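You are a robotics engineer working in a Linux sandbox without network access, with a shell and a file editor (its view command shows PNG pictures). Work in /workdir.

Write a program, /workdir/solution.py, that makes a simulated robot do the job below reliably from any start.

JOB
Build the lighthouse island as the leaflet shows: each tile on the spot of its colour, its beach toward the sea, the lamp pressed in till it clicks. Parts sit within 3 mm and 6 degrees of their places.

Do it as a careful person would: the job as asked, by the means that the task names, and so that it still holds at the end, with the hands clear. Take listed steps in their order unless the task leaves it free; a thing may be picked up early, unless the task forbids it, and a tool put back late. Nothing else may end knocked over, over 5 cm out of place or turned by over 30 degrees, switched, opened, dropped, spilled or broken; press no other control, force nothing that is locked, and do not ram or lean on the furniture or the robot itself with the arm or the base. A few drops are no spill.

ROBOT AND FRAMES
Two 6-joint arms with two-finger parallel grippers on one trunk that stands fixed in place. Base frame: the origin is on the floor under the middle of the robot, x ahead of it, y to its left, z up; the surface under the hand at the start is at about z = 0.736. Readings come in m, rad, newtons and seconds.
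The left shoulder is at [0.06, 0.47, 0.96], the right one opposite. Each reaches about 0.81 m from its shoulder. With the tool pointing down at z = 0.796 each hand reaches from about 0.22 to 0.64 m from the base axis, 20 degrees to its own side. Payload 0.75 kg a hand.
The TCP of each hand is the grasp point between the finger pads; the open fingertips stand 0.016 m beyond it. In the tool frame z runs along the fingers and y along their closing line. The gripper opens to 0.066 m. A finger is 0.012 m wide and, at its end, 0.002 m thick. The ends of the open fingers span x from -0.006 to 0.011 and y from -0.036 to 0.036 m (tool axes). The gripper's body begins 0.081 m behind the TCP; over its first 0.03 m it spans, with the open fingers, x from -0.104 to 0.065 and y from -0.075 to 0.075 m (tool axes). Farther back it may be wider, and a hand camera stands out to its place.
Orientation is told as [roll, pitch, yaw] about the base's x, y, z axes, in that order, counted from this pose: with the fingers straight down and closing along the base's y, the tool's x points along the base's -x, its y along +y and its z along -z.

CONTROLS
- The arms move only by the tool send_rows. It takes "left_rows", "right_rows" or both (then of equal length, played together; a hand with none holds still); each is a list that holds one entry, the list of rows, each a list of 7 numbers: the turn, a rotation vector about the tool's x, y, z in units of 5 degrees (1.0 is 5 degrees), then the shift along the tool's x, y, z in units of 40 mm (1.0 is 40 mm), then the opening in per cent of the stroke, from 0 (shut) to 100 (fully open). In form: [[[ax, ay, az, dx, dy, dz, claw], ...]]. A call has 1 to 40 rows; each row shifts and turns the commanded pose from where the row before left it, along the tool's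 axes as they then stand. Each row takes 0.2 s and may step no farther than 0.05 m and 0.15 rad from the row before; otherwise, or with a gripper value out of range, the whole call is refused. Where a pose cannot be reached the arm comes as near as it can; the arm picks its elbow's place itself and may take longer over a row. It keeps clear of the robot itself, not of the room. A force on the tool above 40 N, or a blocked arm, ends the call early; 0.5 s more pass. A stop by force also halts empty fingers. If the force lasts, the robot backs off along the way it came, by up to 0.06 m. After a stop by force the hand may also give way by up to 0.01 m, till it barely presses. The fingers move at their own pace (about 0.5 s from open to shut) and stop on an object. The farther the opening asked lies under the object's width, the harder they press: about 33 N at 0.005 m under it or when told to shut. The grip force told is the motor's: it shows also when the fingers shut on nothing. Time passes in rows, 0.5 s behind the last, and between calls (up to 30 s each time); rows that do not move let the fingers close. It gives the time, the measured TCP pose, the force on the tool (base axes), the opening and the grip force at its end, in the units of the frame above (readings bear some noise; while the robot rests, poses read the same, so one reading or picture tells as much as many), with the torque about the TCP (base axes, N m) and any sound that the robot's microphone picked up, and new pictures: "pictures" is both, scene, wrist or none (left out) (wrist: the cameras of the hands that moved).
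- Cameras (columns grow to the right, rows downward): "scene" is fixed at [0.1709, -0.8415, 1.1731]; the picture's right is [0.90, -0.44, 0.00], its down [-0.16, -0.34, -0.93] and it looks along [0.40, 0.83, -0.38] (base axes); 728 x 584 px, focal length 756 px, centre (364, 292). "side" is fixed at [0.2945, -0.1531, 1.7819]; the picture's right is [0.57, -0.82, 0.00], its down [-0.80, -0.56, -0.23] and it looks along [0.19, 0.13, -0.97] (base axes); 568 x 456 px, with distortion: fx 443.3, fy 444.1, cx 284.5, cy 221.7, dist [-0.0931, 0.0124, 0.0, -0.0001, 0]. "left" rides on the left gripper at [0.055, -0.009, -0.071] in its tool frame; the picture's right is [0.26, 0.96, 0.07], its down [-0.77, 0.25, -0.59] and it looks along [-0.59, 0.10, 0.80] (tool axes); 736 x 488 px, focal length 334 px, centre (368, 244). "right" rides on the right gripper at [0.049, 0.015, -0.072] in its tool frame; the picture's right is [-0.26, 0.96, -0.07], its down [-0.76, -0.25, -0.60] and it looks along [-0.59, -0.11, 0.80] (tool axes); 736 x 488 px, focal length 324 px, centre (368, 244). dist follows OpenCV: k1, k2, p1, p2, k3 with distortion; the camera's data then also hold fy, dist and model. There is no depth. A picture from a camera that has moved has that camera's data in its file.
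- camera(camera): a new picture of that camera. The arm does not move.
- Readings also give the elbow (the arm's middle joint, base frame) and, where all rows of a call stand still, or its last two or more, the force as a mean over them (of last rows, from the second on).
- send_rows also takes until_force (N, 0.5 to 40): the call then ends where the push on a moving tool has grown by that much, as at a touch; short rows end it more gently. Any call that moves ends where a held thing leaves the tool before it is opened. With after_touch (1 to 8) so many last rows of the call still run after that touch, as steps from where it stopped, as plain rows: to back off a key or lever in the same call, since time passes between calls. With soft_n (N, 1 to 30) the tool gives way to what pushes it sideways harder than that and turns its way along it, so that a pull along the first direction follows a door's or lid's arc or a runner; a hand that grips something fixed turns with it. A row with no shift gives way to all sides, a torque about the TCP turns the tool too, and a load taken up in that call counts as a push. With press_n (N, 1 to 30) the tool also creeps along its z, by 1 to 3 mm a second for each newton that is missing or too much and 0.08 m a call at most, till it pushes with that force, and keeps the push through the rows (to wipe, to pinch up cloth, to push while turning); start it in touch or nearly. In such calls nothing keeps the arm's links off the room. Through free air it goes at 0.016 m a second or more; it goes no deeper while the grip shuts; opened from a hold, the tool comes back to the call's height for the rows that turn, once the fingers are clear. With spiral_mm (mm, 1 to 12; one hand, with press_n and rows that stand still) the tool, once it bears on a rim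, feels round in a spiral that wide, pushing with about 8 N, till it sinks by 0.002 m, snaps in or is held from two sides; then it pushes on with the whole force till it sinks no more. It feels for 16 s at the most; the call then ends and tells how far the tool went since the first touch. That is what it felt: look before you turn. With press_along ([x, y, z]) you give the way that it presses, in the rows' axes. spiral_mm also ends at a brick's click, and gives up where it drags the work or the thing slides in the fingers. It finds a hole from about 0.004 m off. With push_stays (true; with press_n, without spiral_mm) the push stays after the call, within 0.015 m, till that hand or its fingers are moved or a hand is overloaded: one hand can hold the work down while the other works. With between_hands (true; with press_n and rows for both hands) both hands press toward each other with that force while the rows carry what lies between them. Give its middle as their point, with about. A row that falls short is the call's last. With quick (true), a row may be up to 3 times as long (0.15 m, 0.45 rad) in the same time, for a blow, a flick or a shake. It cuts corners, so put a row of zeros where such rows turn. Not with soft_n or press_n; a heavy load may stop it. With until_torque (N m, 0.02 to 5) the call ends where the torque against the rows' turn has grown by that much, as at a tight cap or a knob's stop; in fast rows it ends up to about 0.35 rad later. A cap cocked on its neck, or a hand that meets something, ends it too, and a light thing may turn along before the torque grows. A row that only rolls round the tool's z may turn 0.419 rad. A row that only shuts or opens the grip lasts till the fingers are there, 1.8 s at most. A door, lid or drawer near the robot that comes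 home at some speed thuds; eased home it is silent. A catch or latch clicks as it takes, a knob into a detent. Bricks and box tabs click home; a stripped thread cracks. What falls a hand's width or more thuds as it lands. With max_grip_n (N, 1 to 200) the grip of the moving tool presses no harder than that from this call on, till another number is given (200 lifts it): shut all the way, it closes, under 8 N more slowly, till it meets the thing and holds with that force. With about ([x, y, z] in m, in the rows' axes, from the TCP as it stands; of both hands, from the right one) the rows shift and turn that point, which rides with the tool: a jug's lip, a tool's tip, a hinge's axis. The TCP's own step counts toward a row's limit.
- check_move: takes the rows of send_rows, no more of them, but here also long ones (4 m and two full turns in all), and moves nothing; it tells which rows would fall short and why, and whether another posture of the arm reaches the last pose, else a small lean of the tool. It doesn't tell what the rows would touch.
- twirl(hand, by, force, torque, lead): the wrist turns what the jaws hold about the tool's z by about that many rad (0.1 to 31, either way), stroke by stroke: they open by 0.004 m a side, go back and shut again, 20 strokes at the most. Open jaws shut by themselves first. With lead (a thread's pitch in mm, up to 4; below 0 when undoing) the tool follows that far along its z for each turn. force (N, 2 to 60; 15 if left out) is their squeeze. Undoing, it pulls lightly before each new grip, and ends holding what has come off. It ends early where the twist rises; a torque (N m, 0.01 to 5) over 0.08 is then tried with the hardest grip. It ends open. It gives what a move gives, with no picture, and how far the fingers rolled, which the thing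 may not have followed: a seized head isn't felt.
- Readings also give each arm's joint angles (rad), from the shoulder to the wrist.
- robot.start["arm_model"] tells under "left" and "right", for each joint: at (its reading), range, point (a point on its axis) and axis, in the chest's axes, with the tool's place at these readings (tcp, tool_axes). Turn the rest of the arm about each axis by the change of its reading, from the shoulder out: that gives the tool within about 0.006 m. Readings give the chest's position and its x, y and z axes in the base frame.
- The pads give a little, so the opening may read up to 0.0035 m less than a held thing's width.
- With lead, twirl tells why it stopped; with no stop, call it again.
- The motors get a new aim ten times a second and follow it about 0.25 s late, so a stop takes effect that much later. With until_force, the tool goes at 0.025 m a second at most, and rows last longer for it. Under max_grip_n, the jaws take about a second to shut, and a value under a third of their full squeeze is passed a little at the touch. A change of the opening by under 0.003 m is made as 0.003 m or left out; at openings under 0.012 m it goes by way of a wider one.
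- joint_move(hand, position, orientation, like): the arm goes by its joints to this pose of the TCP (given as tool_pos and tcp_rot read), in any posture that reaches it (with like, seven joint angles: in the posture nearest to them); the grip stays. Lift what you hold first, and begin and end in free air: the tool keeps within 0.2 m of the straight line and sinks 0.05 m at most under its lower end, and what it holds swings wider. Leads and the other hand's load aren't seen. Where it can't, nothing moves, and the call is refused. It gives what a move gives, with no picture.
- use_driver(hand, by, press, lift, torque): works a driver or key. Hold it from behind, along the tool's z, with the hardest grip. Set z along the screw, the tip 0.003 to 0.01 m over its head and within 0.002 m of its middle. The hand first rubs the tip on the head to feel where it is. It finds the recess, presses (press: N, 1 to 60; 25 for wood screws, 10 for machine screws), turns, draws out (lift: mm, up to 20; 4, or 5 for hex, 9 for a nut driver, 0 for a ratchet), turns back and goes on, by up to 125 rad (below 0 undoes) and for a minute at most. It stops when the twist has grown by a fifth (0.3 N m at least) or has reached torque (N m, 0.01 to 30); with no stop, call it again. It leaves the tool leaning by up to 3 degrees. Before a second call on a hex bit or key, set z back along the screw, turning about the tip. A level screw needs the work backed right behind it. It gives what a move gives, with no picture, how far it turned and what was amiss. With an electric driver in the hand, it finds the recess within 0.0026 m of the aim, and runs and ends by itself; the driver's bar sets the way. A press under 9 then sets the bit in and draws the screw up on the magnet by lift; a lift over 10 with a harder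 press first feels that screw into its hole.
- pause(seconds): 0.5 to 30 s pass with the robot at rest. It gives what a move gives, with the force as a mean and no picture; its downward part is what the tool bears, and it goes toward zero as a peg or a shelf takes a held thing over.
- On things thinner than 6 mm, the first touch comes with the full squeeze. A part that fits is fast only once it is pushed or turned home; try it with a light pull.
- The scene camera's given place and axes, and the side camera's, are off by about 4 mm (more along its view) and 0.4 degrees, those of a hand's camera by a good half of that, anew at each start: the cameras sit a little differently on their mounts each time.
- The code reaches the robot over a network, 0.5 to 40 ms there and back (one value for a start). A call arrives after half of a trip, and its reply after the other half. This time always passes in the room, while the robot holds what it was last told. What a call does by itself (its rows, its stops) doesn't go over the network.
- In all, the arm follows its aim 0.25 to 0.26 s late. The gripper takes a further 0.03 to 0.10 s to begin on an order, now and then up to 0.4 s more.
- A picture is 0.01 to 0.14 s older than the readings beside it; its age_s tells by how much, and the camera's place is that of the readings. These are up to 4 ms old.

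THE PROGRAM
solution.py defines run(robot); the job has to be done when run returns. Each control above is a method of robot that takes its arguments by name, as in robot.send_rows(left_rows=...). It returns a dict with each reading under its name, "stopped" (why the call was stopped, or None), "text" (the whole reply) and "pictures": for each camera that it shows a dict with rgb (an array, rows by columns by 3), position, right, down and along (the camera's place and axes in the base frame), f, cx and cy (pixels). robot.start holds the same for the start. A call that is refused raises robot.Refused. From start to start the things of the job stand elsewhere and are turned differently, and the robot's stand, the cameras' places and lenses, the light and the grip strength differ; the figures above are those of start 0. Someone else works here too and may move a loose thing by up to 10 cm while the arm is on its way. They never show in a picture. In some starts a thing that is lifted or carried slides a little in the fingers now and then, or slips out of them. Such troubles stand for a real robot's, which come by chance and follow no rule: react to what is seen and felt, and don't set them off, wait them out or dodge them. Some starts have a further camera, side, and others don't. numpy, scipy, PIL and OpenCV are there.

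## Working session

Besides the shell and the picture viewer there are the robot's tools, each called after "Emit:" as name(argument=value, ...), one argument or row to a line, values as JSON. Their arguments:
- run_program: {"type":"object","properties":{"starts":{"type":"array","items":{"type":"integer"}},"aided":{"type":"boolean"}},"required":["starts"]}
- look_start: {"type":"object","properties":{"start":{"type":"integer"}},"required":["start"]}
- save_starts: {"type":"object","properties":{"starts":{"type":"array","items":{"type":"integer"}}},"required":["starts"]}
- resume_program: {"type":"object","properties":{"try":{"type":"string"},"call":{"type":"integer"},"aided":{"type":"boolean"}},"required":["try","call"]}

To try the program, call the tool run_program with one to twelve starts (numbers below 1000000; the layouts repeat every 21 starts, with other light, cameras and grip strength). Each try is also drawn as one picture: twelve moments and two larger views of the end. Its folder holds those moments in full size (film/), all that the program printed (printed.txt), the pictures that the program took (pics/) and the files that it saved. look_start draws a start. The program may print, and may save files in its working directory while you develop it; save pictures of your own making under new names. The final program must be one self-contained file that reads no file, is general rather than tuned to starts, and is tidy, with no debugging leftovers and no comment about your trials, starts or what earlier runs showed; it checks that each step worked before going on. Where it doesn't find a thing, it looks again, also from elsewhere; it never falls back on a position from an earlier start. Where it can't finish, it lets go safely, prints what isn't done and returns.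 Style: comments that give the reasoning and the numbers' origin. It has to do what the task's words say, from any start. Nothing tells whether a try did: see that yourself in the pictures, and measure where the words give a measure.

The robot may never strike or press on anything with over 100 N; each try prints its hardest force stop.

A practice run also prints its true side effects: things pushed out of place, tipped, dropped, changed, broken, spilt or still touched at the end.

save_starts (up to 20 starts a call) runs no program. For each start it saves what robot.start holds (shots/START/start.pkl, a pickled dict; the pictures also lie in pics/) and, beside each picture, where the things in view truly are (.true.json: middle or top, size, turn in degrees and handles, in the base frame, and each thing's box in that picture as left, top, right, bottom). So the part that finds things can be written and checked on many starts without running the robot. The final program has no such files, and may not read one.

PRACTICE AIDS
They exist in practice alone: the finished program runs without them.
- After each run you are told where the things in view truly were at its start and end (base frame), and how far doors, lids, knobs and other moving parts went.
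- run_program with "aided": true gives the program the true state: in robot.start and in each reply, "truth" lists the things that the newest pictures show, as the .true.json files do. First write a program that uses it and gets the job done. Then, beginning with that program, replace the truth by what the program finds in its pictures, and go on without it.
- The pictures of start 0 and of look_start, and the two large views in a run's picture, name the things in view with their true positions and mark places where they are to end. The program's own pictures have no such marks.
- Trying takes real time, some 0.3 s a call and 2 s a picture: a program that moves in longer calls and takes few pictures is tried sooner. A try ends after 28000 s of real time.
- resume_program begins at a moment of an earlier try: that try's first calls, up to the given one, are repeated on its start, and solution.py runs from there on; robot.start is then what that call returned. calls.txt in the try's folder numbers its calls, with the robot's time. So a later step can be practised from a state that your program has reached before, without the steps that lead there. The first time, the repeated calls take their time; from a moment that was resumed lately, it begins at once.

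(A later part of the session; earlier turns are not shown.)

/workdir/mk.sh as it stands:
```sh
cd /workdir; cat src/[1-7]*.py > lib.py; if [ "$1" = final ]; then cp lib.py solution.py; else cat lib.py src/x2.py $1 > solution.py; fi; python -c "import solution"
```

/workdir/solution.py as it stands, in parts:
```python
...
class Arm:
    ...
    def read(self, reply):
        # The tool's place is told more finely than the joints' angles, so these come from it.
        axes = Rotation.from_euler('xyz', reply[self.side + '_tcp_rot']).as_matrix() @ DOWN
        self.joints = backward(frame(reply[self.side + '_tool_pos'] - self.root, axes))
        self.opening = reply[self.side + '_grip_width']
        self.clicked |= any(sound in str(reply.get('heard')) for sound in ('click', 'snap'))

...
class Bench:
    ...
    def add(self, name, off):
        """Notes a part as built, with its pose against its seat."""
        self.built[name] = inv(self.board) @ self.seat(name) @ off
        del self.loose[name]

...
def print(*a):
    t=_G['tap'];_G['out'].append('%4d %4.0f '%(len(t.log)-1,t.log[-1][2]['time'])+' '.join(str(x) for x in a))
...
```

```bash
cd /workdir && cat src/70*.py; cat src/x2.py
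```

```text
# ----------------------------------------------------------------------------- the job

TRAY_OF = {'left': ('rock', *SHORE, 'beacon', 'cottage'), 'right': TOWER}
HOVER = 0.045  # from this far over a grasp the camera sees the whole part past the fingers
PEEK = 0.012  # from this far over a seat's rim it sees both the held part and the seat
EMPTY = 0.005  # no part is that thin anywhere
LIGHTLY = 4.0  # newtons: enough to move the shoulder, too little to shift a part in the grip


class Builder:
    """Works with one arm at a time while the other waits out of the way."""

    def __init__(self, robot):
        self.robot = robot
        self.arms = {side: Arm(robot, side) for side in ('right', 'left')}
        self.arm = self.bench = None
        self.held = None  # the pose of the part in the hand, in the tool's frame

    # -- getting about

    @staticmethod
    def parking(arm):
        return frame((0.36, 0.4 * arm.sign, TABLE + 0.28), DOWN)

    def use(self, arm):
        if self.bench and self.arm not in (None, arm):
            self.travel(self.parking(self.arm))
        self.arm = arm

    def travel(self, goal, load=None):
        """Up, across and down, just so high that hand and load pass over everything."""
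        arm, relief = self.arm, self.bench.relief(load)
        points = hand_points(arm.opening)
        if load:
            points = np.vstack([points, apply(self.held, self.bench.shapes[load].points[::4])])
        start = arm.tool
        for level in min(start[2, 3], goal[2, 3]) + np.arange(0, 0.3, 5 * MM):
            ends = [raised(pose, max(level - pose[2, 3], 0)) for pose in (start, goal)]
            if all(relief.gap(apply(tool, points) - 0.017 * UP) >= 0.012  # the arm sags under way
                   for tool in arm.between(*ends, np.linspace(0.03, 0.97, 40))):
                break
        arm.glide(*[end for end, pose in zip(ends, (start, goal)) if end[2, 3] > pose[2, 3]], goal)

    def look_round(self, centre, twist=0.0):
        pictures, relief = [], self.bench.relief()
        for view in views_round(self.arm, centre, twist):
            while relief.gap(apply(view, hand_points(STROKE)) - 0.03 * UP) < 0.016:
                view = raised(view, 0.01)
            self.travel(view)
            self.arm.grip(STROKE)
            pictures.append(self.arm.look())
        return pictures

    # -- finding things

    def sight_board(self):
        """Pictures of the board from seven postures, each with the board's pose in it."""
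        arm = self.arm
        for x, y, tilt in ((0.40, 0.12, 8), (0.33, 0.05, 0), (0.42, 0.2, 15)):
            arm.glide(frame((x, y * arm.sign, TABLE + 0.26), leaning(0, tilt * DEG)))
            picture = arm.look()
            board = find_board(picture)
            if board is not None:
                break
        else:
            raise Setback('the board is not to be seen')
        sightings = [(picture, board)]
        for view in telling_views(arm, board[:3, 3] if self.bench is None else self.bench.board[:3, 3]):
            arm.glide(view)
            picture = arm.look()
            sightings.append((picture, find_board(picture)))
        return [(picture, pose) for picture, pose in sightings if pose is not None]

    def survey(self):
        """The arm in use learns its errors, and finds its tray with the parts."""
        arm, first = self.arm, self.bench is None
        sightings = self.sight_board()
        board = frame(sightings[0][1][:3, 3], rz(yaw_of(sightings[0][1]))) if first else self.bench.board
        seen = [(picture, inv(picture.pose) @ spun(pose, np.pi * (pose[:3, 0] @ board[:3, 0] < 0)))
                for picture, pose in sightings]
        board, scale = calibrate(arm, seen, board, 1.0 if first else self.bench.mm / MM, first)
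        pictures = [picture for picture, _ in sightings]
        if first:
            self.bench = Bench(board, scale, read_spots(pictures, board, scale))
        bench, names = self.bench, TRAY_OF[arm.side]
        pictures += self.search(names, np.array([0.52, board[1, 3] + 0.3 * arm.sign, bench.table]))
        bench.trays.append(find_tray(pictures, np.array([bench.loose[name][:3, 3] for name in names]),
                                     (bench.shapes['board'], board)))
        return True

    def search(self, names, centre):
        """Finds parts round a point, if need be from further sides.  Returns the pictures."""
        pictures, centre = [], np.r_[centre[:2], self.bench.table]
        # At last a fainter likeness will do, as each part gets a close look before it is gripped.
        for twist, enough in ((0, SEEN), (35 * DEG, SEEN), (-35 * DEG, SEEN / 2)):
            pictures += self.look_round(centre, twist)
            names = self.bench.find_parts(pictures[-4:], names, centre, enough)
            if not names:
                return pictures
        raise Setback('not to be seen: ' + ', '.join(KINDS[name].label for name in names))

    def see_island(self, picture, others=()):
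        if not self.bench.see_island(picture, others):
            raise Setback('the board is not where it was')

    # -- drawing the board nearer

    def pull_board(self):
        """One pull of at most 0.15 m.  Tells whether the board is near enough."""
        bench = self.bench
        shift = bench.best_pull()
        if norm(shift) < 0.025:
            return True
        shift = shift if norm(shift) < 0.15 else 0.6 * shift
        (cost, grasp), arm = min(((bench.rib_grasp(arm, shift), arm) for arm in self.arms.values()),
                                 key=lambda choice: choice[0][0] + 0.5 * (choice[1] is not self.arm))
        if cost == np.inf:
            return True
        self.use(arm)
        arm.grip(SPARE + 3 * MM)
        self.travel(raised(bench.board @ grasp, HOVER))
        self.see_island(arm.look())
        arm.glide(bench.board @ grasp, pace=2 * SLOW)
        self.see_island(arm.look())
        self.settle(bench.board @ grasp)
        arm.grip(0)
        arm.glide(frame(shift) @ arm.tool, pace=2 * SLOW)
        bench.board = frame(shift) @ bench.board
        self.let_go(SPARE, HOVER)
        self.see_island(arm.look())
        return False

    # -- handling a part

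    def settle(self, goal):
        """Brings the open fingers to within about a millimetre of a pose."""
        self.arm.poise(goal, np.array([4 * MM, 0, 16 * MM]), (-1.5 * MM, 1.5 * MM), 1.3 * MM)

    def let_go(self, opening, rise):
        arm = self.arm
        arm.send([arm.eased()])  # else the arm's tension would fling a finger against the part
        arm.grip(opening)
        self.held = None
        arm.glide(raised(arm.tool, rise), pace=2 * SLOW)

    def choose_arm(self, name):
        """Takes the arm on the part's side, unless the part has strayed.  Returns its plan."""
        own, other = sorted(self.arms.values(), key=lambda arm: name not in TRAY_OF[arm.side])
        plans = {own: self.bench.plan(own, name)}
        if plans[own].cost > 6:
            plans[other] = self.bench.plan(other, name)
        self.use(min(plans, key=lambda arm: plans[arm].cost))
        if plans[self.arm].cost == np.inf:
            raise Setback('the %s is out of reach' % KINDS[name].label)
        return plans[self.arm]

    def pick(self, name):
        """Grips a loose part.  Returns the plan for it."""
        bench = self.bench
        for _ in range(2):
            plan = self.choose_arm(name)
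            arm, expected = self.arm, bench.loose[name]
            arm.grip(plan.width + SPARE)
            self.travel(raised(expected @ plan.grasp, HOVER))
            if bench.see_part(arm.look(), name, slack(4, 1, 0.3, 8)):
                break
            self.search([name], expected[:3, 3])
        else:
            raise Setback('the %s is never where it seemed' % KINDS[name].label)
        arm.glide(bench.loose[name] @ plan.grasp, pace=2 * SLOW)
        bench.see_part(arm.look(), name, slack(1, 0.5, 0.3, 2))  # may fail in the hand's shadow
        self.settle(bench.loose[name] @ plan.grasp)
        arm.grip(0, max_grip_n=15 if name == 'lantern' else 200)  # gently with the glass
        if not -5 * MM < arm.opening - plan.width < 4 * MM:  # the pads give up to 3.5 mm
            raise Setback('the fingers did not close on the %s' % KINDS[name].label)
        self.held = inv(arm.tool) @ bench.loose[name]
        self.held[1, 3] -= apply(self.held, np.array(KINDS[name].nip) * bench.mm)[1]  # the fingers centre it
        return plan

    def check_hold(self, name):
        if self.arm.opening < EMPTY:
            raise Setback('the %s has slipped out of the fingers' % KINDS[name].label)

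    def see_held(self, picture, name):
        """Measures how the part sits; between the pads it can slide and swivel."""
        tool, view = self.arm.tool, copy(picture)
        view.free = np.ones_like(view.free)  # the mask would hide most of a small part
        fingers = Shape(finger_mesh(self.arm.opening + 1.5 * MM)), tool
        axes = np.kron(np.eye(2), tool[:3, [2, 0, 1]])
        turns = [angle * DEG * axis for angle in (-7, 7, -15, 15) for axis in (tool[:3, 1], UP)]
        motion, quality = track(view, [(self.bench.shapes[name], tool @ self.held)],
                                [fingers, *self.bench.all_but(name)], axes @ slack(1.5, 0.5, 1.5, 3) @ axes.T,
                                flat_grid(10 * MM, MM) @ axes[:3, :3].T, turns)
        if quality > FAINT:  # else the earlier measurement has to do
            self.held = inv(tool) @ motion @ tool @ self.held

    def set_down(self, name, pose):
        """Stands the held part on a level place."""
        arm = self.arm
        self.travel(raised(pose @ inv(self.held), PEEK), name)
        self.see_held(arm.look(), name)
        arm.glide(pose @ inv(self.held), pace=SLOW)
        self.press_home()
        self.bench.loose[name] = frame((arm.tool @ self.held)[:3, 3], pose[:3, :3])
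        self.let_go(arm.opening + SPARE, HOVER)

    def press_home(self):
        """Bears down lightly till the held part sinks no more."""
        for _ in range(5):
            before = self.arm.tool[2, 3]
            self.arm.press(self.held[:3, 3], LIGHTLY)
            if before - self.arm.tool[2, 3] < 0.8 * MM:
                return

    def alight(self, goal, point):
        """Lowers a point of the tool exactly onto its place, and 3 mm on if nothing is there."""
        arm = self.arm
        arm.glide(arm.over(goal, point, 3.5 * MM), pace=SLOW)
        arm.poise(goal, point, (MM, 6 * MM), 0.6 * MM)
        arm.sink(point, arm.miss(goal, point)[1] + 3 * MM)

    def line_up(self, name, plan, astray=0.0):
        """Sets the held part onto the mouth of its seat.  Returns the tool's pose at the seat."""
        arm, bench = self.arm, self.bench
        self.check_hold(name)
        picture = arm.look()
        self.see_held(picture, name)
        self.see_island(picture, [(bench.shapes[name], arm.tool @ self.held)])
        goal = frame(astray) @ spun(bench.seat(name), plan.spin) @ inv(self.held)
        self.alight(raised(goal, KINDS[name].depth * bench.mm), self.held[:3, 3])
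        return goal

    def wiggle(self, level):
        """Leans on the part from all sides in turn, as its chamfers are too rough to slide by
        themselves.  Tells whether the tool has sunk to a level."""
        arm, home = self.arm, self.arm.joints
        for i in range(8):
            if arm.tool[2, 3] < level:
                break
            arm.press(self.held[:3, 3], LIGHTLY, min(i, 3.5) * heading(home[0] + (i - 1) * 144 * DEG), home)
        return arm.tool[2, 3] < level

    def insert(self, name, plan):
        """Brings the held part all the way into its seat."""
        arm, depth = self.arm, KINDS[name].depth * self.bench.mm
        for attempt in range(6):
            # Should the pictures mislead, later tries feel round the place that they show.
            goal = self.line_up(name, plan, (attempt > 1) * 1.3 * MM * heading(attempt * 144 * DEG))
            if self.wiggle(goal[2, 3] + depth - 2.7 * MM):  # the chamfers end 2 mm down
                arm.glide(goal, pace=SLOW)
                self.press_home()
                if self.wiggle(goal[2, 3] + 3 * MM):
                    return
            arm.glide(raised(goal, depth + PEEK), pace=SLOW)
        raise Setback('the %s does not go in' % KINDS[name].label)

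    def plumb(self, name):
        """The play of the storeys adds up, so the held top of the tower is drawn over its foot."""
        arm = self.arm
        arm.send([arm.eased()])
        off = self.bench.off_axis(arm.look(), name, arm.tool @ self.held)
        if norm(off) > 1.5 * MM:
            goal = frame(-unit(off) * min(norm(off), 3 * MM)) @ arm.tool  # the play ends about there
            arm.poise(goal, self.held[:3, 3], (-2 * MM, 2 * MM), 0.8 * MM)

    def press_lamp(self, foot):
        """Presses the held lamp harder and harder, till the click is heard.  It can jam in its
        short socket under any force, so it is twisted to and fro meanwhile."""
        arm, start = self.arm, self.arm.tool
        for i, newtons in enumerate(np.linspace(6, 27, 15)):  # a push fit takes 25 N at most
            if arm.clicked:
                return
            twist = about(apply(start, foot), rz(8 * DEG * np.sin(i * np.pi / 2)), (arm.tool - start)[2, 3] * UP)
            arm.press(foot, newtons, home=arm.joints_for(twist @ start))

    def carry(self, name, plan):
        """Brings the gripped part to its seat, or to a stopover.  Tells whether it was the seat."""
        arm, bench = self.arm, self.bench
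        arm.glide(raised(arm.tool, 0.018), pace=2 * SLOW)
        arm.clicked = False
        self.check_hold(name)
        if plan.stopover is not None:
            self.set_down(name, spun(plan.stopover, plan.spin))
            return False
        rim = 22 if name == 'lantern' else KINDS[name].depth  # the glass goes over the lamp
        self.travel(raised(spun(bench.seat(name), plan.spin) @ inv(self.held), rim * bench.mm + PEEK), name)
        if name == 'lamp':  # it takes a firm press rather than a wiggle
            self.line_up(name, plan)
        else:
            self.insert(name, plan)
        if name in ('gallery', 'lantern', 'roof'):
            self.plumb(name)
        return True

    def place(self, name):
        """Works a part toward its seat.  Tells whether it sits there."""
        plan = self.pick(name)
        if not self.carry(name, plan):
            return False
        self.bench.loose[name] = self.arm.tool @ self.held
        self.let_go(plan.width + 0.8 * SPARE, 0.035)
        return self.check_seat(name, self.arm.look())

    def fit_lamp(self, name):
        """The same for the lamp, which counts as fitted only once it has clicked."""
        bench = self.bench
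        if not self.arm.clicked:
            plan = self.pick(name)
            # Once in its socket it is only gripped anew: lifted, it might take the gallery along.
            if norm((bench.loose[name] - bench.seat(name))[:3, 3]) > 8 * MM and not self.carry(name, plan):
                return False
            foot, self.held, bench.loose[name] = self.held[:3, 3], None, bench.seat(name)
            self.press_lamp(foot)
            self.let_go(plan.width + 0.8 * SPARE, 0.035)
        if self.arm.clicked:
            bench.add(name, np.eye(4))
        return self.arm.clicked

    def check_seat(self, name, picture):
        bench = self.bench
        self.see_island(picture, bench.things([name]))
        if not bench.see_part(picture, name, slack(2, 2, 3, 4)):
            raise Setback('the %s is not where it was let go' % KINDS[name].label)
        seat, middle = bench.seat(name), bench.shapes[name].middle * UP
        off = inv(seat) @ bench.loose[name]
        gap, sight = apply(off, middle) - middle, unit(middle - apply(inv(seat), picture.eye))
        gap -= 0.6 * (gap @ sight) * sight  # one picture tells little about distance
        turned = 0 if name == 'lantern' or not KINDS[name].period else wrap(yaw_of(off), KINDS[name].period * DEG)
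        if norm(gap) > 2.5 * MM or max(tilt_of(off), abs(turned)) > 5.5 * DEG:
            return False
        bench.add(name, frame(gap * (0.5, 0.5, 0), rz(yaw_of(off))))
        return True

    # -- the whole

    def recover(self, name=None):
        """Gets the hand empty and clear after a setback, and seeks what has got lost."""
        arm, bench = self.arm, self.bench
        if bench is None:
            return
        arm.send([], rest=3)
        slipped = self.held is not None and arm.opening < EMPTY
        if self.held is None or slipped:
            self.let_go(arm.opening + SPARE, 0.02)
        else:
            arm.glide(raised(arm.tool, 0.02), pace=2 * SLOW)
        for each in self.arms.values():
            each.jump(each.tool)  # a stop changes the ordered poses of both arms
        if self.held is not None:
            self.set_down(name, bench.resting_place(arm, name, self.held))
        if slipped:
            self.search([name], arm.tool[:3, 3])
        if bench.board_lost:
            bench.find_island(self.look_round(bench.board[:3, 3]))

    def persist(self, action, *name):
        """Repeats an action till it tells that it is done."""
        shaken = False
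        for _ in range(8):
            try:
                if shaken:
                    self.recover(*name)
                if action(*name):
                    return True
                shaken = False
            except (Setback, self.robot.Refused) as trouble:
                print('setback:', trouble)
                shaken = True
        with suppress(Setback, self.robot.Refused):
            self.recover(*name)
        return False

    def build(self):
        """Goes through the job as far as it can; a later step never precedes an earlier one."""
        for arm in self.arms.values():
            arm.jump(self.parking(arm))
        for arm in self.arms.values():
            self.use(arm)
            if not self.persist(self.survey):
                return
        self.persist(self.pull_board)
        for step in STEPS:
            for _ in step:
                # The easiest first: that makes room in the tray for those that need a stopover.
                name = min((name for name in step if name not in self.bench.built),
                           key=lambda name: len(step) > 1 and self.bench.plan(self.arms['left'], name, False).cost)
                if not self.persist(self.fit_lamp if name == 'lamp' else self.place, name):
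                    return


def run(robot):
    builder = Builder(robot)
    try:
        builder.build()
        builder.use(None)
    except (Setback, robot.Refused) as trouble:
        print('stopped:', trouble)
    built = builder.bench.built if builder.bench else ()
    missing = [KINDS[name].label for step in STEPS for name in step if name not in built]
    print('Not in place: ' + ', '.join(missing) if missing else 'The island is built.')


# ======== DEBUG LAYER
import pickle,time,sys,os,traceback,builtins
np.set_printoptions(precision=1,suppress=True,linewidth=200)
_G=dict(b=None,tap=None,n=0,out=[],tracks=[])
def print(*a):
    t=_G['tap'];_G['out'].append('%4d %4.0f '%(len(t.log)-1,t.log[-1][2]['time'])+' '.join(str(x) for x in a))
def _v(T): return np.r_[T[:3,3]*1e3,Rotation.from_matrix(T[:3,:3]).as_rotvec()/DEG]
class Tap:
    def __init__(s,r): s.r=r;s.start=r.start;s.Refused=r.Refused;s.log=[('start',{},r.start)]
    def __getattr__(s,n):
        def f(**k):
            o=getattr(s.r,n)(**k);s.log.append((n,k,o))
            odd={x:v for x,v in o.items() if not x.startswith(('left_','right_','chest','left joints allow','right joints allow')) and x not in('text','time','truth','pictures','stops so far') and v is not None}
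            if odd: print('!!',odd)
            if o['time']>_G.get('cap',1500) or _G.get('bad',0)>_G.get('maxbad',4): raise RuntimeError('cap')
            return o
        return f
def _ov(p,things,others,z=2):
    im=cv2.resize(p.rgb,None,fx=z,fy=z,interpolation=cv2.INTER_CUBIC).copy()
    m=p.match(things,others,2.5)
    for q,o,w in zip(p.project(m.points),m.offsets,m.weights):
        cv2.circle(im,(int(round((q[0]+.5)*z-.5)),int(round((q[1]+.5)*z-.5))),1,(0,255,0) if w>0.4 and abs(o)<1 else (255,0,255),-1)
    return im,len(m.points)
_track=track
def track(picture,things,others,prior,*a,**kw):
    m,q=_track(picture,things,others,prior,*a,**kw);B=_G['b'].bench
    nm={id(v):k for k,v in B.shapes.items()};i=len(_G['tap'].log)-1;who=sys._getframe(1).f_code.co_name
    im,n=_ov(picture,[(s,m@p) for s,p in things],others)
    cv2.imwrite('o%04d_%s.jpg'%(i,nm[id(things[0][0])]),im[:,:,::-1],[1,80])
    _G['tracks'].append(dict(i=i,who=who,side=_G['b'].arm.side,pose=picture.pose,things=[(nm[id(s)],p) for s,p in things],others=[(nm[id(s)],p) for s,p in others if id(s) in nm],prior=prior,m=m,q=q,mm=B.mm,spots=B.spots,errors=_G['b'].arm.errors))
    p=things[0][1];print('    %s %s q%.2f n%d'%(who,nm[id(things[0][0])],q,n),np.r_[((m@p)-p)[:3,3]*1e3,_v(m)[3:]])
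    return m,q
def _wrap(cls,name,after=None,before=None):
    f=getattr(cls,name)
    def g(s,*a,**k):
        n=len(_G['tap'].log)
        x=before(s,*a) if before else None
        r=f(s,*a,**k)
        if after: after(s,r,len(_G['tap'].log)-n,*a)
        return r
    setattr(cls,name,g)
def _m(a,goal,pt):
    x=a.miss(goal,pt);return np.r_[(x[0]@rz(a.joints[0]))[:2]*1e3,x[1]*1e3,x[2]/DEG,tilt_of(goal@inv(a.tool))/DEG]
def _pb(a,goal,pt,*r): _G['m0']=_m(a,goal,pt);_G['goal']=goal,pt
_wrap(Arm,'poise',lambda a,r,n,goal,pt,*x:print('    poise',n,_G['m0'],'->',_m(a,goal,pt)),_pb)
for _n in ('sink','press'):
    _wrap(Arm,_n,lambda a,r,n,*x,_n=_n:print('    %s %.1f'%(_n if len(x)<3 else 'sway',x[1]*(1e3 if _n=='sink' else 1)),_m(a,*_G['goal']),'lead',((a.aim-a.joints)*1e3).round().astype(int),'F',np.array(_G['tap'].log[-1][2][a.side+'_wrist_force'])@rz(a.joints[0]),'w%.1f'%(a.opening*1e3)))
_wrap(Arm,'grip',lambda a,r,n,w:w==0 and print('    shut %.1f'%(a.opening*1e3)))
for _n in ('place','fit_lamp'): _wrap(Builder,_n,lambda b,r,n,name:print('PLACED' if r else 'NOT YET',name),lambda b,name:print('BEGIN',name))
_wrap(Builder,'pick',lambda b,r,n,name:print('  picked cost %.2f w%.1f tilt%.0f'%(r.cost,r.width*1e3,180-tilt_of(r.grasp)/DEG),'stop' if r.stopover is not None else '',_v(r.grasp@b.held)))
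_wrap(Builder,'pull_board',lambda b,r,n:print('PULL',r,b.arm.side,_v(b.bench.board)))
_wrap(Builder,'survey',lambda b,r,n:print('SURVEY',b.arm.side,b.arm.errors*1e3,_v(b.bench.board),'%.4f'%(b.bench.mm*1e3)))
_wrap(Builder,'search',None,lambda b,names,c:(print('  SEARCH',names),_G.update(bad=_G.get('bad',0)+(len(names)==1))))
def _cs(b,r,n,name,*x):
    B=b.bench;print('  seat',name,r,_v(inv(B.seat(name))@_G['last']))
_wrap(Bench,'see_part',lambda B,r,n,p,name,*x:(_G.update(last=B.loose[name]),r or print('    UNSEEN')))
_wrap(Builder,'check_seat',_cs)
_wrap(Bench,'off_axis',lambda B,r,n,*x:print('    off_axis',r*1e3))
_likeness=likeness
def likeness(p,th,o):
    s=_likeness(p,th,o)
    if len(_G['b'].bench.trays)==2 and s>0.15: print('    like %.2f'%s,apply(th[1],th[0].middle)*1e3,'tilt %.0f'%(tilt_of(th[1])/DEG))
    return s
_wrap(Builder,'build',None,lambda b:_G.update(b=b))
_run=run
def run(robot):
    t=_G['tap']=Tap(robot)
    try: _run(t)
    except Exception: print('CRASH',traceback.format_exc())
    open('dbg.txt','w').write('\n'.join(_G['out'])+'\n')
    for n,k,o in t.log:
        for p in (o.get('pictures') or {}).values(): p['rgb']=cv2.imencode('.png',p['rgb'])[1]
    pickle.dump((t.log[0][2],{i:o for i,(n,k,o) in enumerate(t.log) if i and o.get('pictures')},_G['tracks'],[(n,k,{a:b for a,b in o.items() if a!='pictures'}) for n,k,o in t.log]),open('ext.pkl','wb'))
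    builtins.print(_G['out'][-1][:300])
```

```bash
cd /workdir && cp -r src src_v6 && sh mk.sh final && awk 'length>105{print FILENAME":"FNR": "length": "$0}' src/[1-7]*.py; echo; awk 'length>100' solution.py | wc -l; python -m pyflakes solution.py 2>&1 | head; cat ed.py; python - <<'E'
import ast,re,collections
s=open('/workdir/solution.py').read()
t=ast.parse(s)
names=set()
for n in ast.walk(t):
    if isinstance(n,(ast.FunctionDef,ast.ClassDef)): names.add(n.name)
    if isinstance(n,ast.Attribute) and isinstance(n.ctx,ast.Store): names.add(n.attr)
for n in t.body:
    if isinstance(n,ast.Assign):
        for x in ast.walk(n):
            if isinstance(x,ast.Name) and isinstance(x.ctx,ast.Store): names.add(x.id)
for n in sorted(names):
    if len(re.findall(r'\b'+n+r'\b',s))<2: print('unused',n)
print(re.findall(r'\.radius\b',s))
E
```

```text
src/30_vision.py:84: 109:         light = SIDE_LIGHT + np.outer((shape.normals[face[hit]] @ pose[2, :3]).clip(-0.4, 1), 1 - SIDE_LIGHT)
src/30_vision.py:208: 108:     return np.diag(np.array([side * MM, side * MM, height * MM, tilt * DEG, tilt * DEG, yaw * DEG]) ** -2.0)
src/40_arm.py:151: 106:                 rows.append([*(swing / pieces / (5 * DEG)).tolist(), *(shift / 0.04).tolist(), self.claw])
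src/40_arm.py:199: 130:         fresh, urged = self.joints + change + np.where(change > 0, *self.leads), self.aim + 0.5 * change + 0.001 * np.sign(change)
src/40_arm.py:230: 114:             wanted = apply(self.over(goal, point, np.mean(heights)), point) - apply(tool, point) - levers @ change
src/40_arm.py:239: 109:             change[1] = (np.mean(heights) - height) / levers[2, 1] * (not heights[0] <= height <= heights[1])
src/40_arm.py:262: 107:         aim = (self.joints if home is None else home) + self.leads.mean(0) + friction + torques / STIFFNESS
src/50_survey.py:27: 109:         if arm.strain(tool) < 0.7 and z.min() > point[2] + 0.1 and 0.2 < x.min() < x.max() < point[0] + 0.12:
src/50_survey.py:85: 106:     places = apply(board, np.array([PITCH * heading(a) + SEA_TOP * UP for a in CELL_ANGLES]) * MM * scale)
src/50_survey.py:108: 108:     return -fit(views, [(fingers, np.eye(4))], [], slack(3, 3, 1e-3, 1e-3), (22, 15, 10, 6, 3, 2))[0][:3, 3]
src/50_survey.py:153: 107:             points = middle + (TRAY_RIM - 3 * MM) * UP + across[:, None, None] * out + along[:, None] * way
src/50_survey.py:157: 109:                 x, y = np.moveaxis(unit(picture.project(points + MM * way) - picture.project(points)), -1, 0)
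src/50_survey.py:160: 106:                 strength = strength + (field[..., 0] * (y * y - x * x) - field[..., 1] * 2 * x * y).sum(1)
src/60_bench.py:32: 109:             self.draw(apply(pose, square * 0.3 + (0, np.sign(pose[1, 3]) * (half + 0.325), 0)), table + 0.12)
src/60_bench.py:87: 115:             return self.board @ frame((PITCH * heading(outward) + SEA_TOP * UP) * self.mm, rz(outward + np.pi / 2))
src/60_bench.py:140: 112:         motion, quality = track(picture, self.things([name]), self.all_but(name), prior, flat_grid(10 * MM, MM))
src/60_bench.py:172: 113:         shifts[:, 2] = self.relief(*self.loose).around(centre + shifts)[:, 0] - centre[2] if lost else TRAY_FLOOR
src/60_bench.py:178: 106:                 poses += [] if KINDS[name].base == 'board' else self.lying(pictures, name, centre, shifts)
src/60_bench.py:186: 115:             if score > enough and name in missing and norm((taken - middle) * (1, 1, 0.5), axis=1).min() > 15 * MM:
src/60_bench.py:207: 115:             costs.append([self.awkwardness(arm, pose @ grasp_at(np.array(kind.nip) * self.mm, azimuth * DEG, tilt),
src/60_bench.py:243: 112:         start, end = (self.grasp_costs(arm, name, pose, relief) for pose in (self.loose[name], self.seat(name)))
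src/60_bench.py:271: 113:         shifts = [np.array([x, y, 0]) for x in np.linspace(furthest, 0, 15) for y in np.arange(-30, 31) * 4 * MM]
src/70_job.py:177: 109:         self.held[1, 3] -= apply(self.held, np.array(KINDS[name].nip) * bench.mm)[1]  # the fingers centre it
src/70_job.py:192: 110:                                 [fingers, *self.bench.all_but(name)], axes @ slack(1.5, 0.5, 1.5, 3) @ axes.T,
src/70_job.py:240: 108:             arm.press(self.held[:3, 3], LIGHTLY, min(i, 3.5) * heading(home[0] + (i - 1) * 144 * DEG), home)
src/70_job.py:273: 113:             twist = about(apply(start, foot), rz(8 * DEG * np.sin(i * np.pi / 2)), (arm.tool - start)[2, 3] * UP)
src/70_job.py:286: 108:         self.travel(raised(spun(bench.seat(name), plan.spin) @ inv(self.held), rim * bench.mm + PEEK), name)
src/70_job.py:310: 107:             if norm((bench.loose[name] - bench.seat(name))[:3, 3]) > 8 * MM and not self.carry(name, plan):
src/70_job.py:328: 114:         turned = 0 if name == 'lantern' or not KINDS[name].period else wrap(yaw_of(off), KINDS[name].period * DEG)
src/70_job.py:386: 115:                            key=lambda name: len(step) > 1 and self.bench.plan(self.arms['left'], name, False).cost)

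60
python3.13: No module named pyflakes
def sub(f,a,b,n=1):
    p='/workdir/src/'+[x for x in __import__('os').listdir('/workdir/src') if x.startswith(f)][0];s=open(p).read()
    assert s.count(a)>=1 and (n==0 or s.count(a)==n),(f,s.count(a),a[:60]);open(p,'w').write(s.replace(a,b))
def between(f,a,z,b):
    p='/workdir/src/'+[x for x in __import__('os').listdir('/workdir/src') if x.startswith(f)][0];s=open(p).read()
    assert s.count(a)==1,(f,s.count(a),a);i=s.index(a);j=s.index(z,i+1) if z else len(s);open(p,'w').write(s[:i]+b+s[j:])
['.radius']
```

```bash
cd /workdir && awk 'length>100 && length<=105{print FILENAME":"FNR": "length": "$0}' src/[1-7]*.py
```

```text
src/20_models.py:67: 101:     coast = [(PITCH * heading(a) + outer * heading(a + b * DEG), rib * corner * heading(a + c * DEG))
src/20_models.py:139: 102:         [(4, 14), (4, 18), (10.7, 18), (10.7, 28), (6.3, 34), (9, 34), (3.7, 42), (6, 42), (0, 52.4)],
src/20_models.py:148: 101:     'garden': shore_kind('garden', 16, box_grip(20, 12), block(9.9, 5.8, 14, 24.8, 'stone', INLAND)),
src/20_models.py:170: 104:     'lamp': Kind('lamp', lathe([(0, 0), (5.7, 0), (6.5, 0.8), (6.5, 19), (3, 23), (0, 23)], 'lamp', 20),
src/30_vision.py:41: 105:         breadth = norm(area, axis=1)[self.sides].min(1) / norm(np.diff(self.edges, axis=1), axis=2)[:, 0]
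src/30_vision.py:85: 105:         nearest[hit], tones[hit] = nearness[hit], tone(np.minimum(shape.colours[face[hit]] * light, 255))
src/30_vision.py:114: 101:         return np.c_[(pixels - self.centre) / self.focal, np.ones(len(pixels))] @ self.pose[:3, :3].T
src/30_vision.py:149: 102:         profile = sum(cv2.remap(self.tones, (line + side * along).astype('f4'), None, cv2.INTER_CUBIC,
src/30_vision.py:194: 104:         points = apply(pose, shape.middle) + flat_grid(shape.size, shape.size / 9) @ self.pose[:3, :3].T
src/30_vision.py:272: 102:                 total += picture.scan(picture.expect([(shape, pose)], gap=gap, anywhere=True), shifts)
src/40_arm.py:17: 103:     links = ((2, 0), (1, UPPER_ARM), (1, FOREARM * heading(0)), (0, 0), (1, 0), (0, HAND * heading(0)))
src/40_arm.py:29: 105:     bend = np.arccos(np.clip((wrist @ wrist - upper ** 2 - FOREARM ** 2) / (2 * upper * FOREARM), -1, 1))
src/40_arm.py:186: 104:             for tool in self.between(start, goal, np.sin(np.linspace(0, np.pi / 2, rows + 1)[1:]) ** 2):
src/50_survey.py:66: 102:             scores = cv2.matchTemplate(top_view, (pattern + 1).reshape(2 * half + 1, -1).astype('f4'),
src/50_survey.py:70: 101:             guesses.append((score, picture.eye + (at - picture.eye) / zoom - SEA_TOP * MM * UP, yaw))
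src/50_survey.py:75: 103:         motion, quality = fit([picture], [(shape, pose)], [], slack(20, 20, 5, 5), (12, 9, 7, 5, 3, 2))
src/50_survey.py:133: 103:         gaps = [apply(arm.situate(picture).pose, apply(seen, marks) * size) - apply(pose, marks * size)
src/60_bench.py:104: 101:         motion, quality = track(picture, island, others, slack(4, 2, 0.3, 2), flat_grid(12 * MM, MM))
src/60_bench.py:132: 103:                         [*self.all_but(name, *ground), (self.shapes[name], pose)], slack(4, 2, 0.3, 2))
src/60_bench.py:150: 101:         for pose in scan(pictures, shape, [frame(centre, rz(yaw * DEG)) for yaw in yaws], shifts, 5):
src/60_bench.py:200: 101:         return strain + arm.strain(raised(tool, 0.07)) + (4 * np.exp(-gap / (3 * MM)) if gap else 30)
src/60_bench.py:221: 102:         return Plan(totals.min(), grasp_at(np.array(kind.nip) * self.mm, azimuths[i] * DEG, TILTS[k]),
src/60_bench.py:260: 104:         corners = np.array(SEA_HALF + (0,)) * self.mm * [(1, 1, 0), (1, -1, 0), (-1, -1, 0), (-1, 1, 0)]
src/60_bench.py:272: 101:         return min(shifts, key=lambda shift: shift[0] + 0.5 * abs(self.board[1, 3] + shift[1] - 0.03)
src/60_bench.py:283: 105:                 grasp = grasp_at(point + (SEA_TOP + 1.5) * self.mm * UP, side + facing * np.pi / 2, tilt)
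src/70_job.py:68: 104:         for view in telling_views(arm, board[:3, 3] if self.bench is None else self.bench.board[:3, 3]):
src/70_job.py:78: 105:         board = frame(sightings[0][1][:3, 3], rz(yaw_of(sightings[0][1]))) if first else self.bench.board
src/70_job.py:87: 102:         bench.trays.append(find_tray(pictures, np.array([bench.loose[name][:3, 3] for name in names]),
src/70_job.py:116: 101:                                  key=lambda choice: choice[0][0] + 0.5 * (choice[1] is not self.arm))
src/70_job.py:263: 101:             goal = frame(-unit(off) * min(norm(off), 3 * MM)) @ arm.tool  # the play ends about there
```

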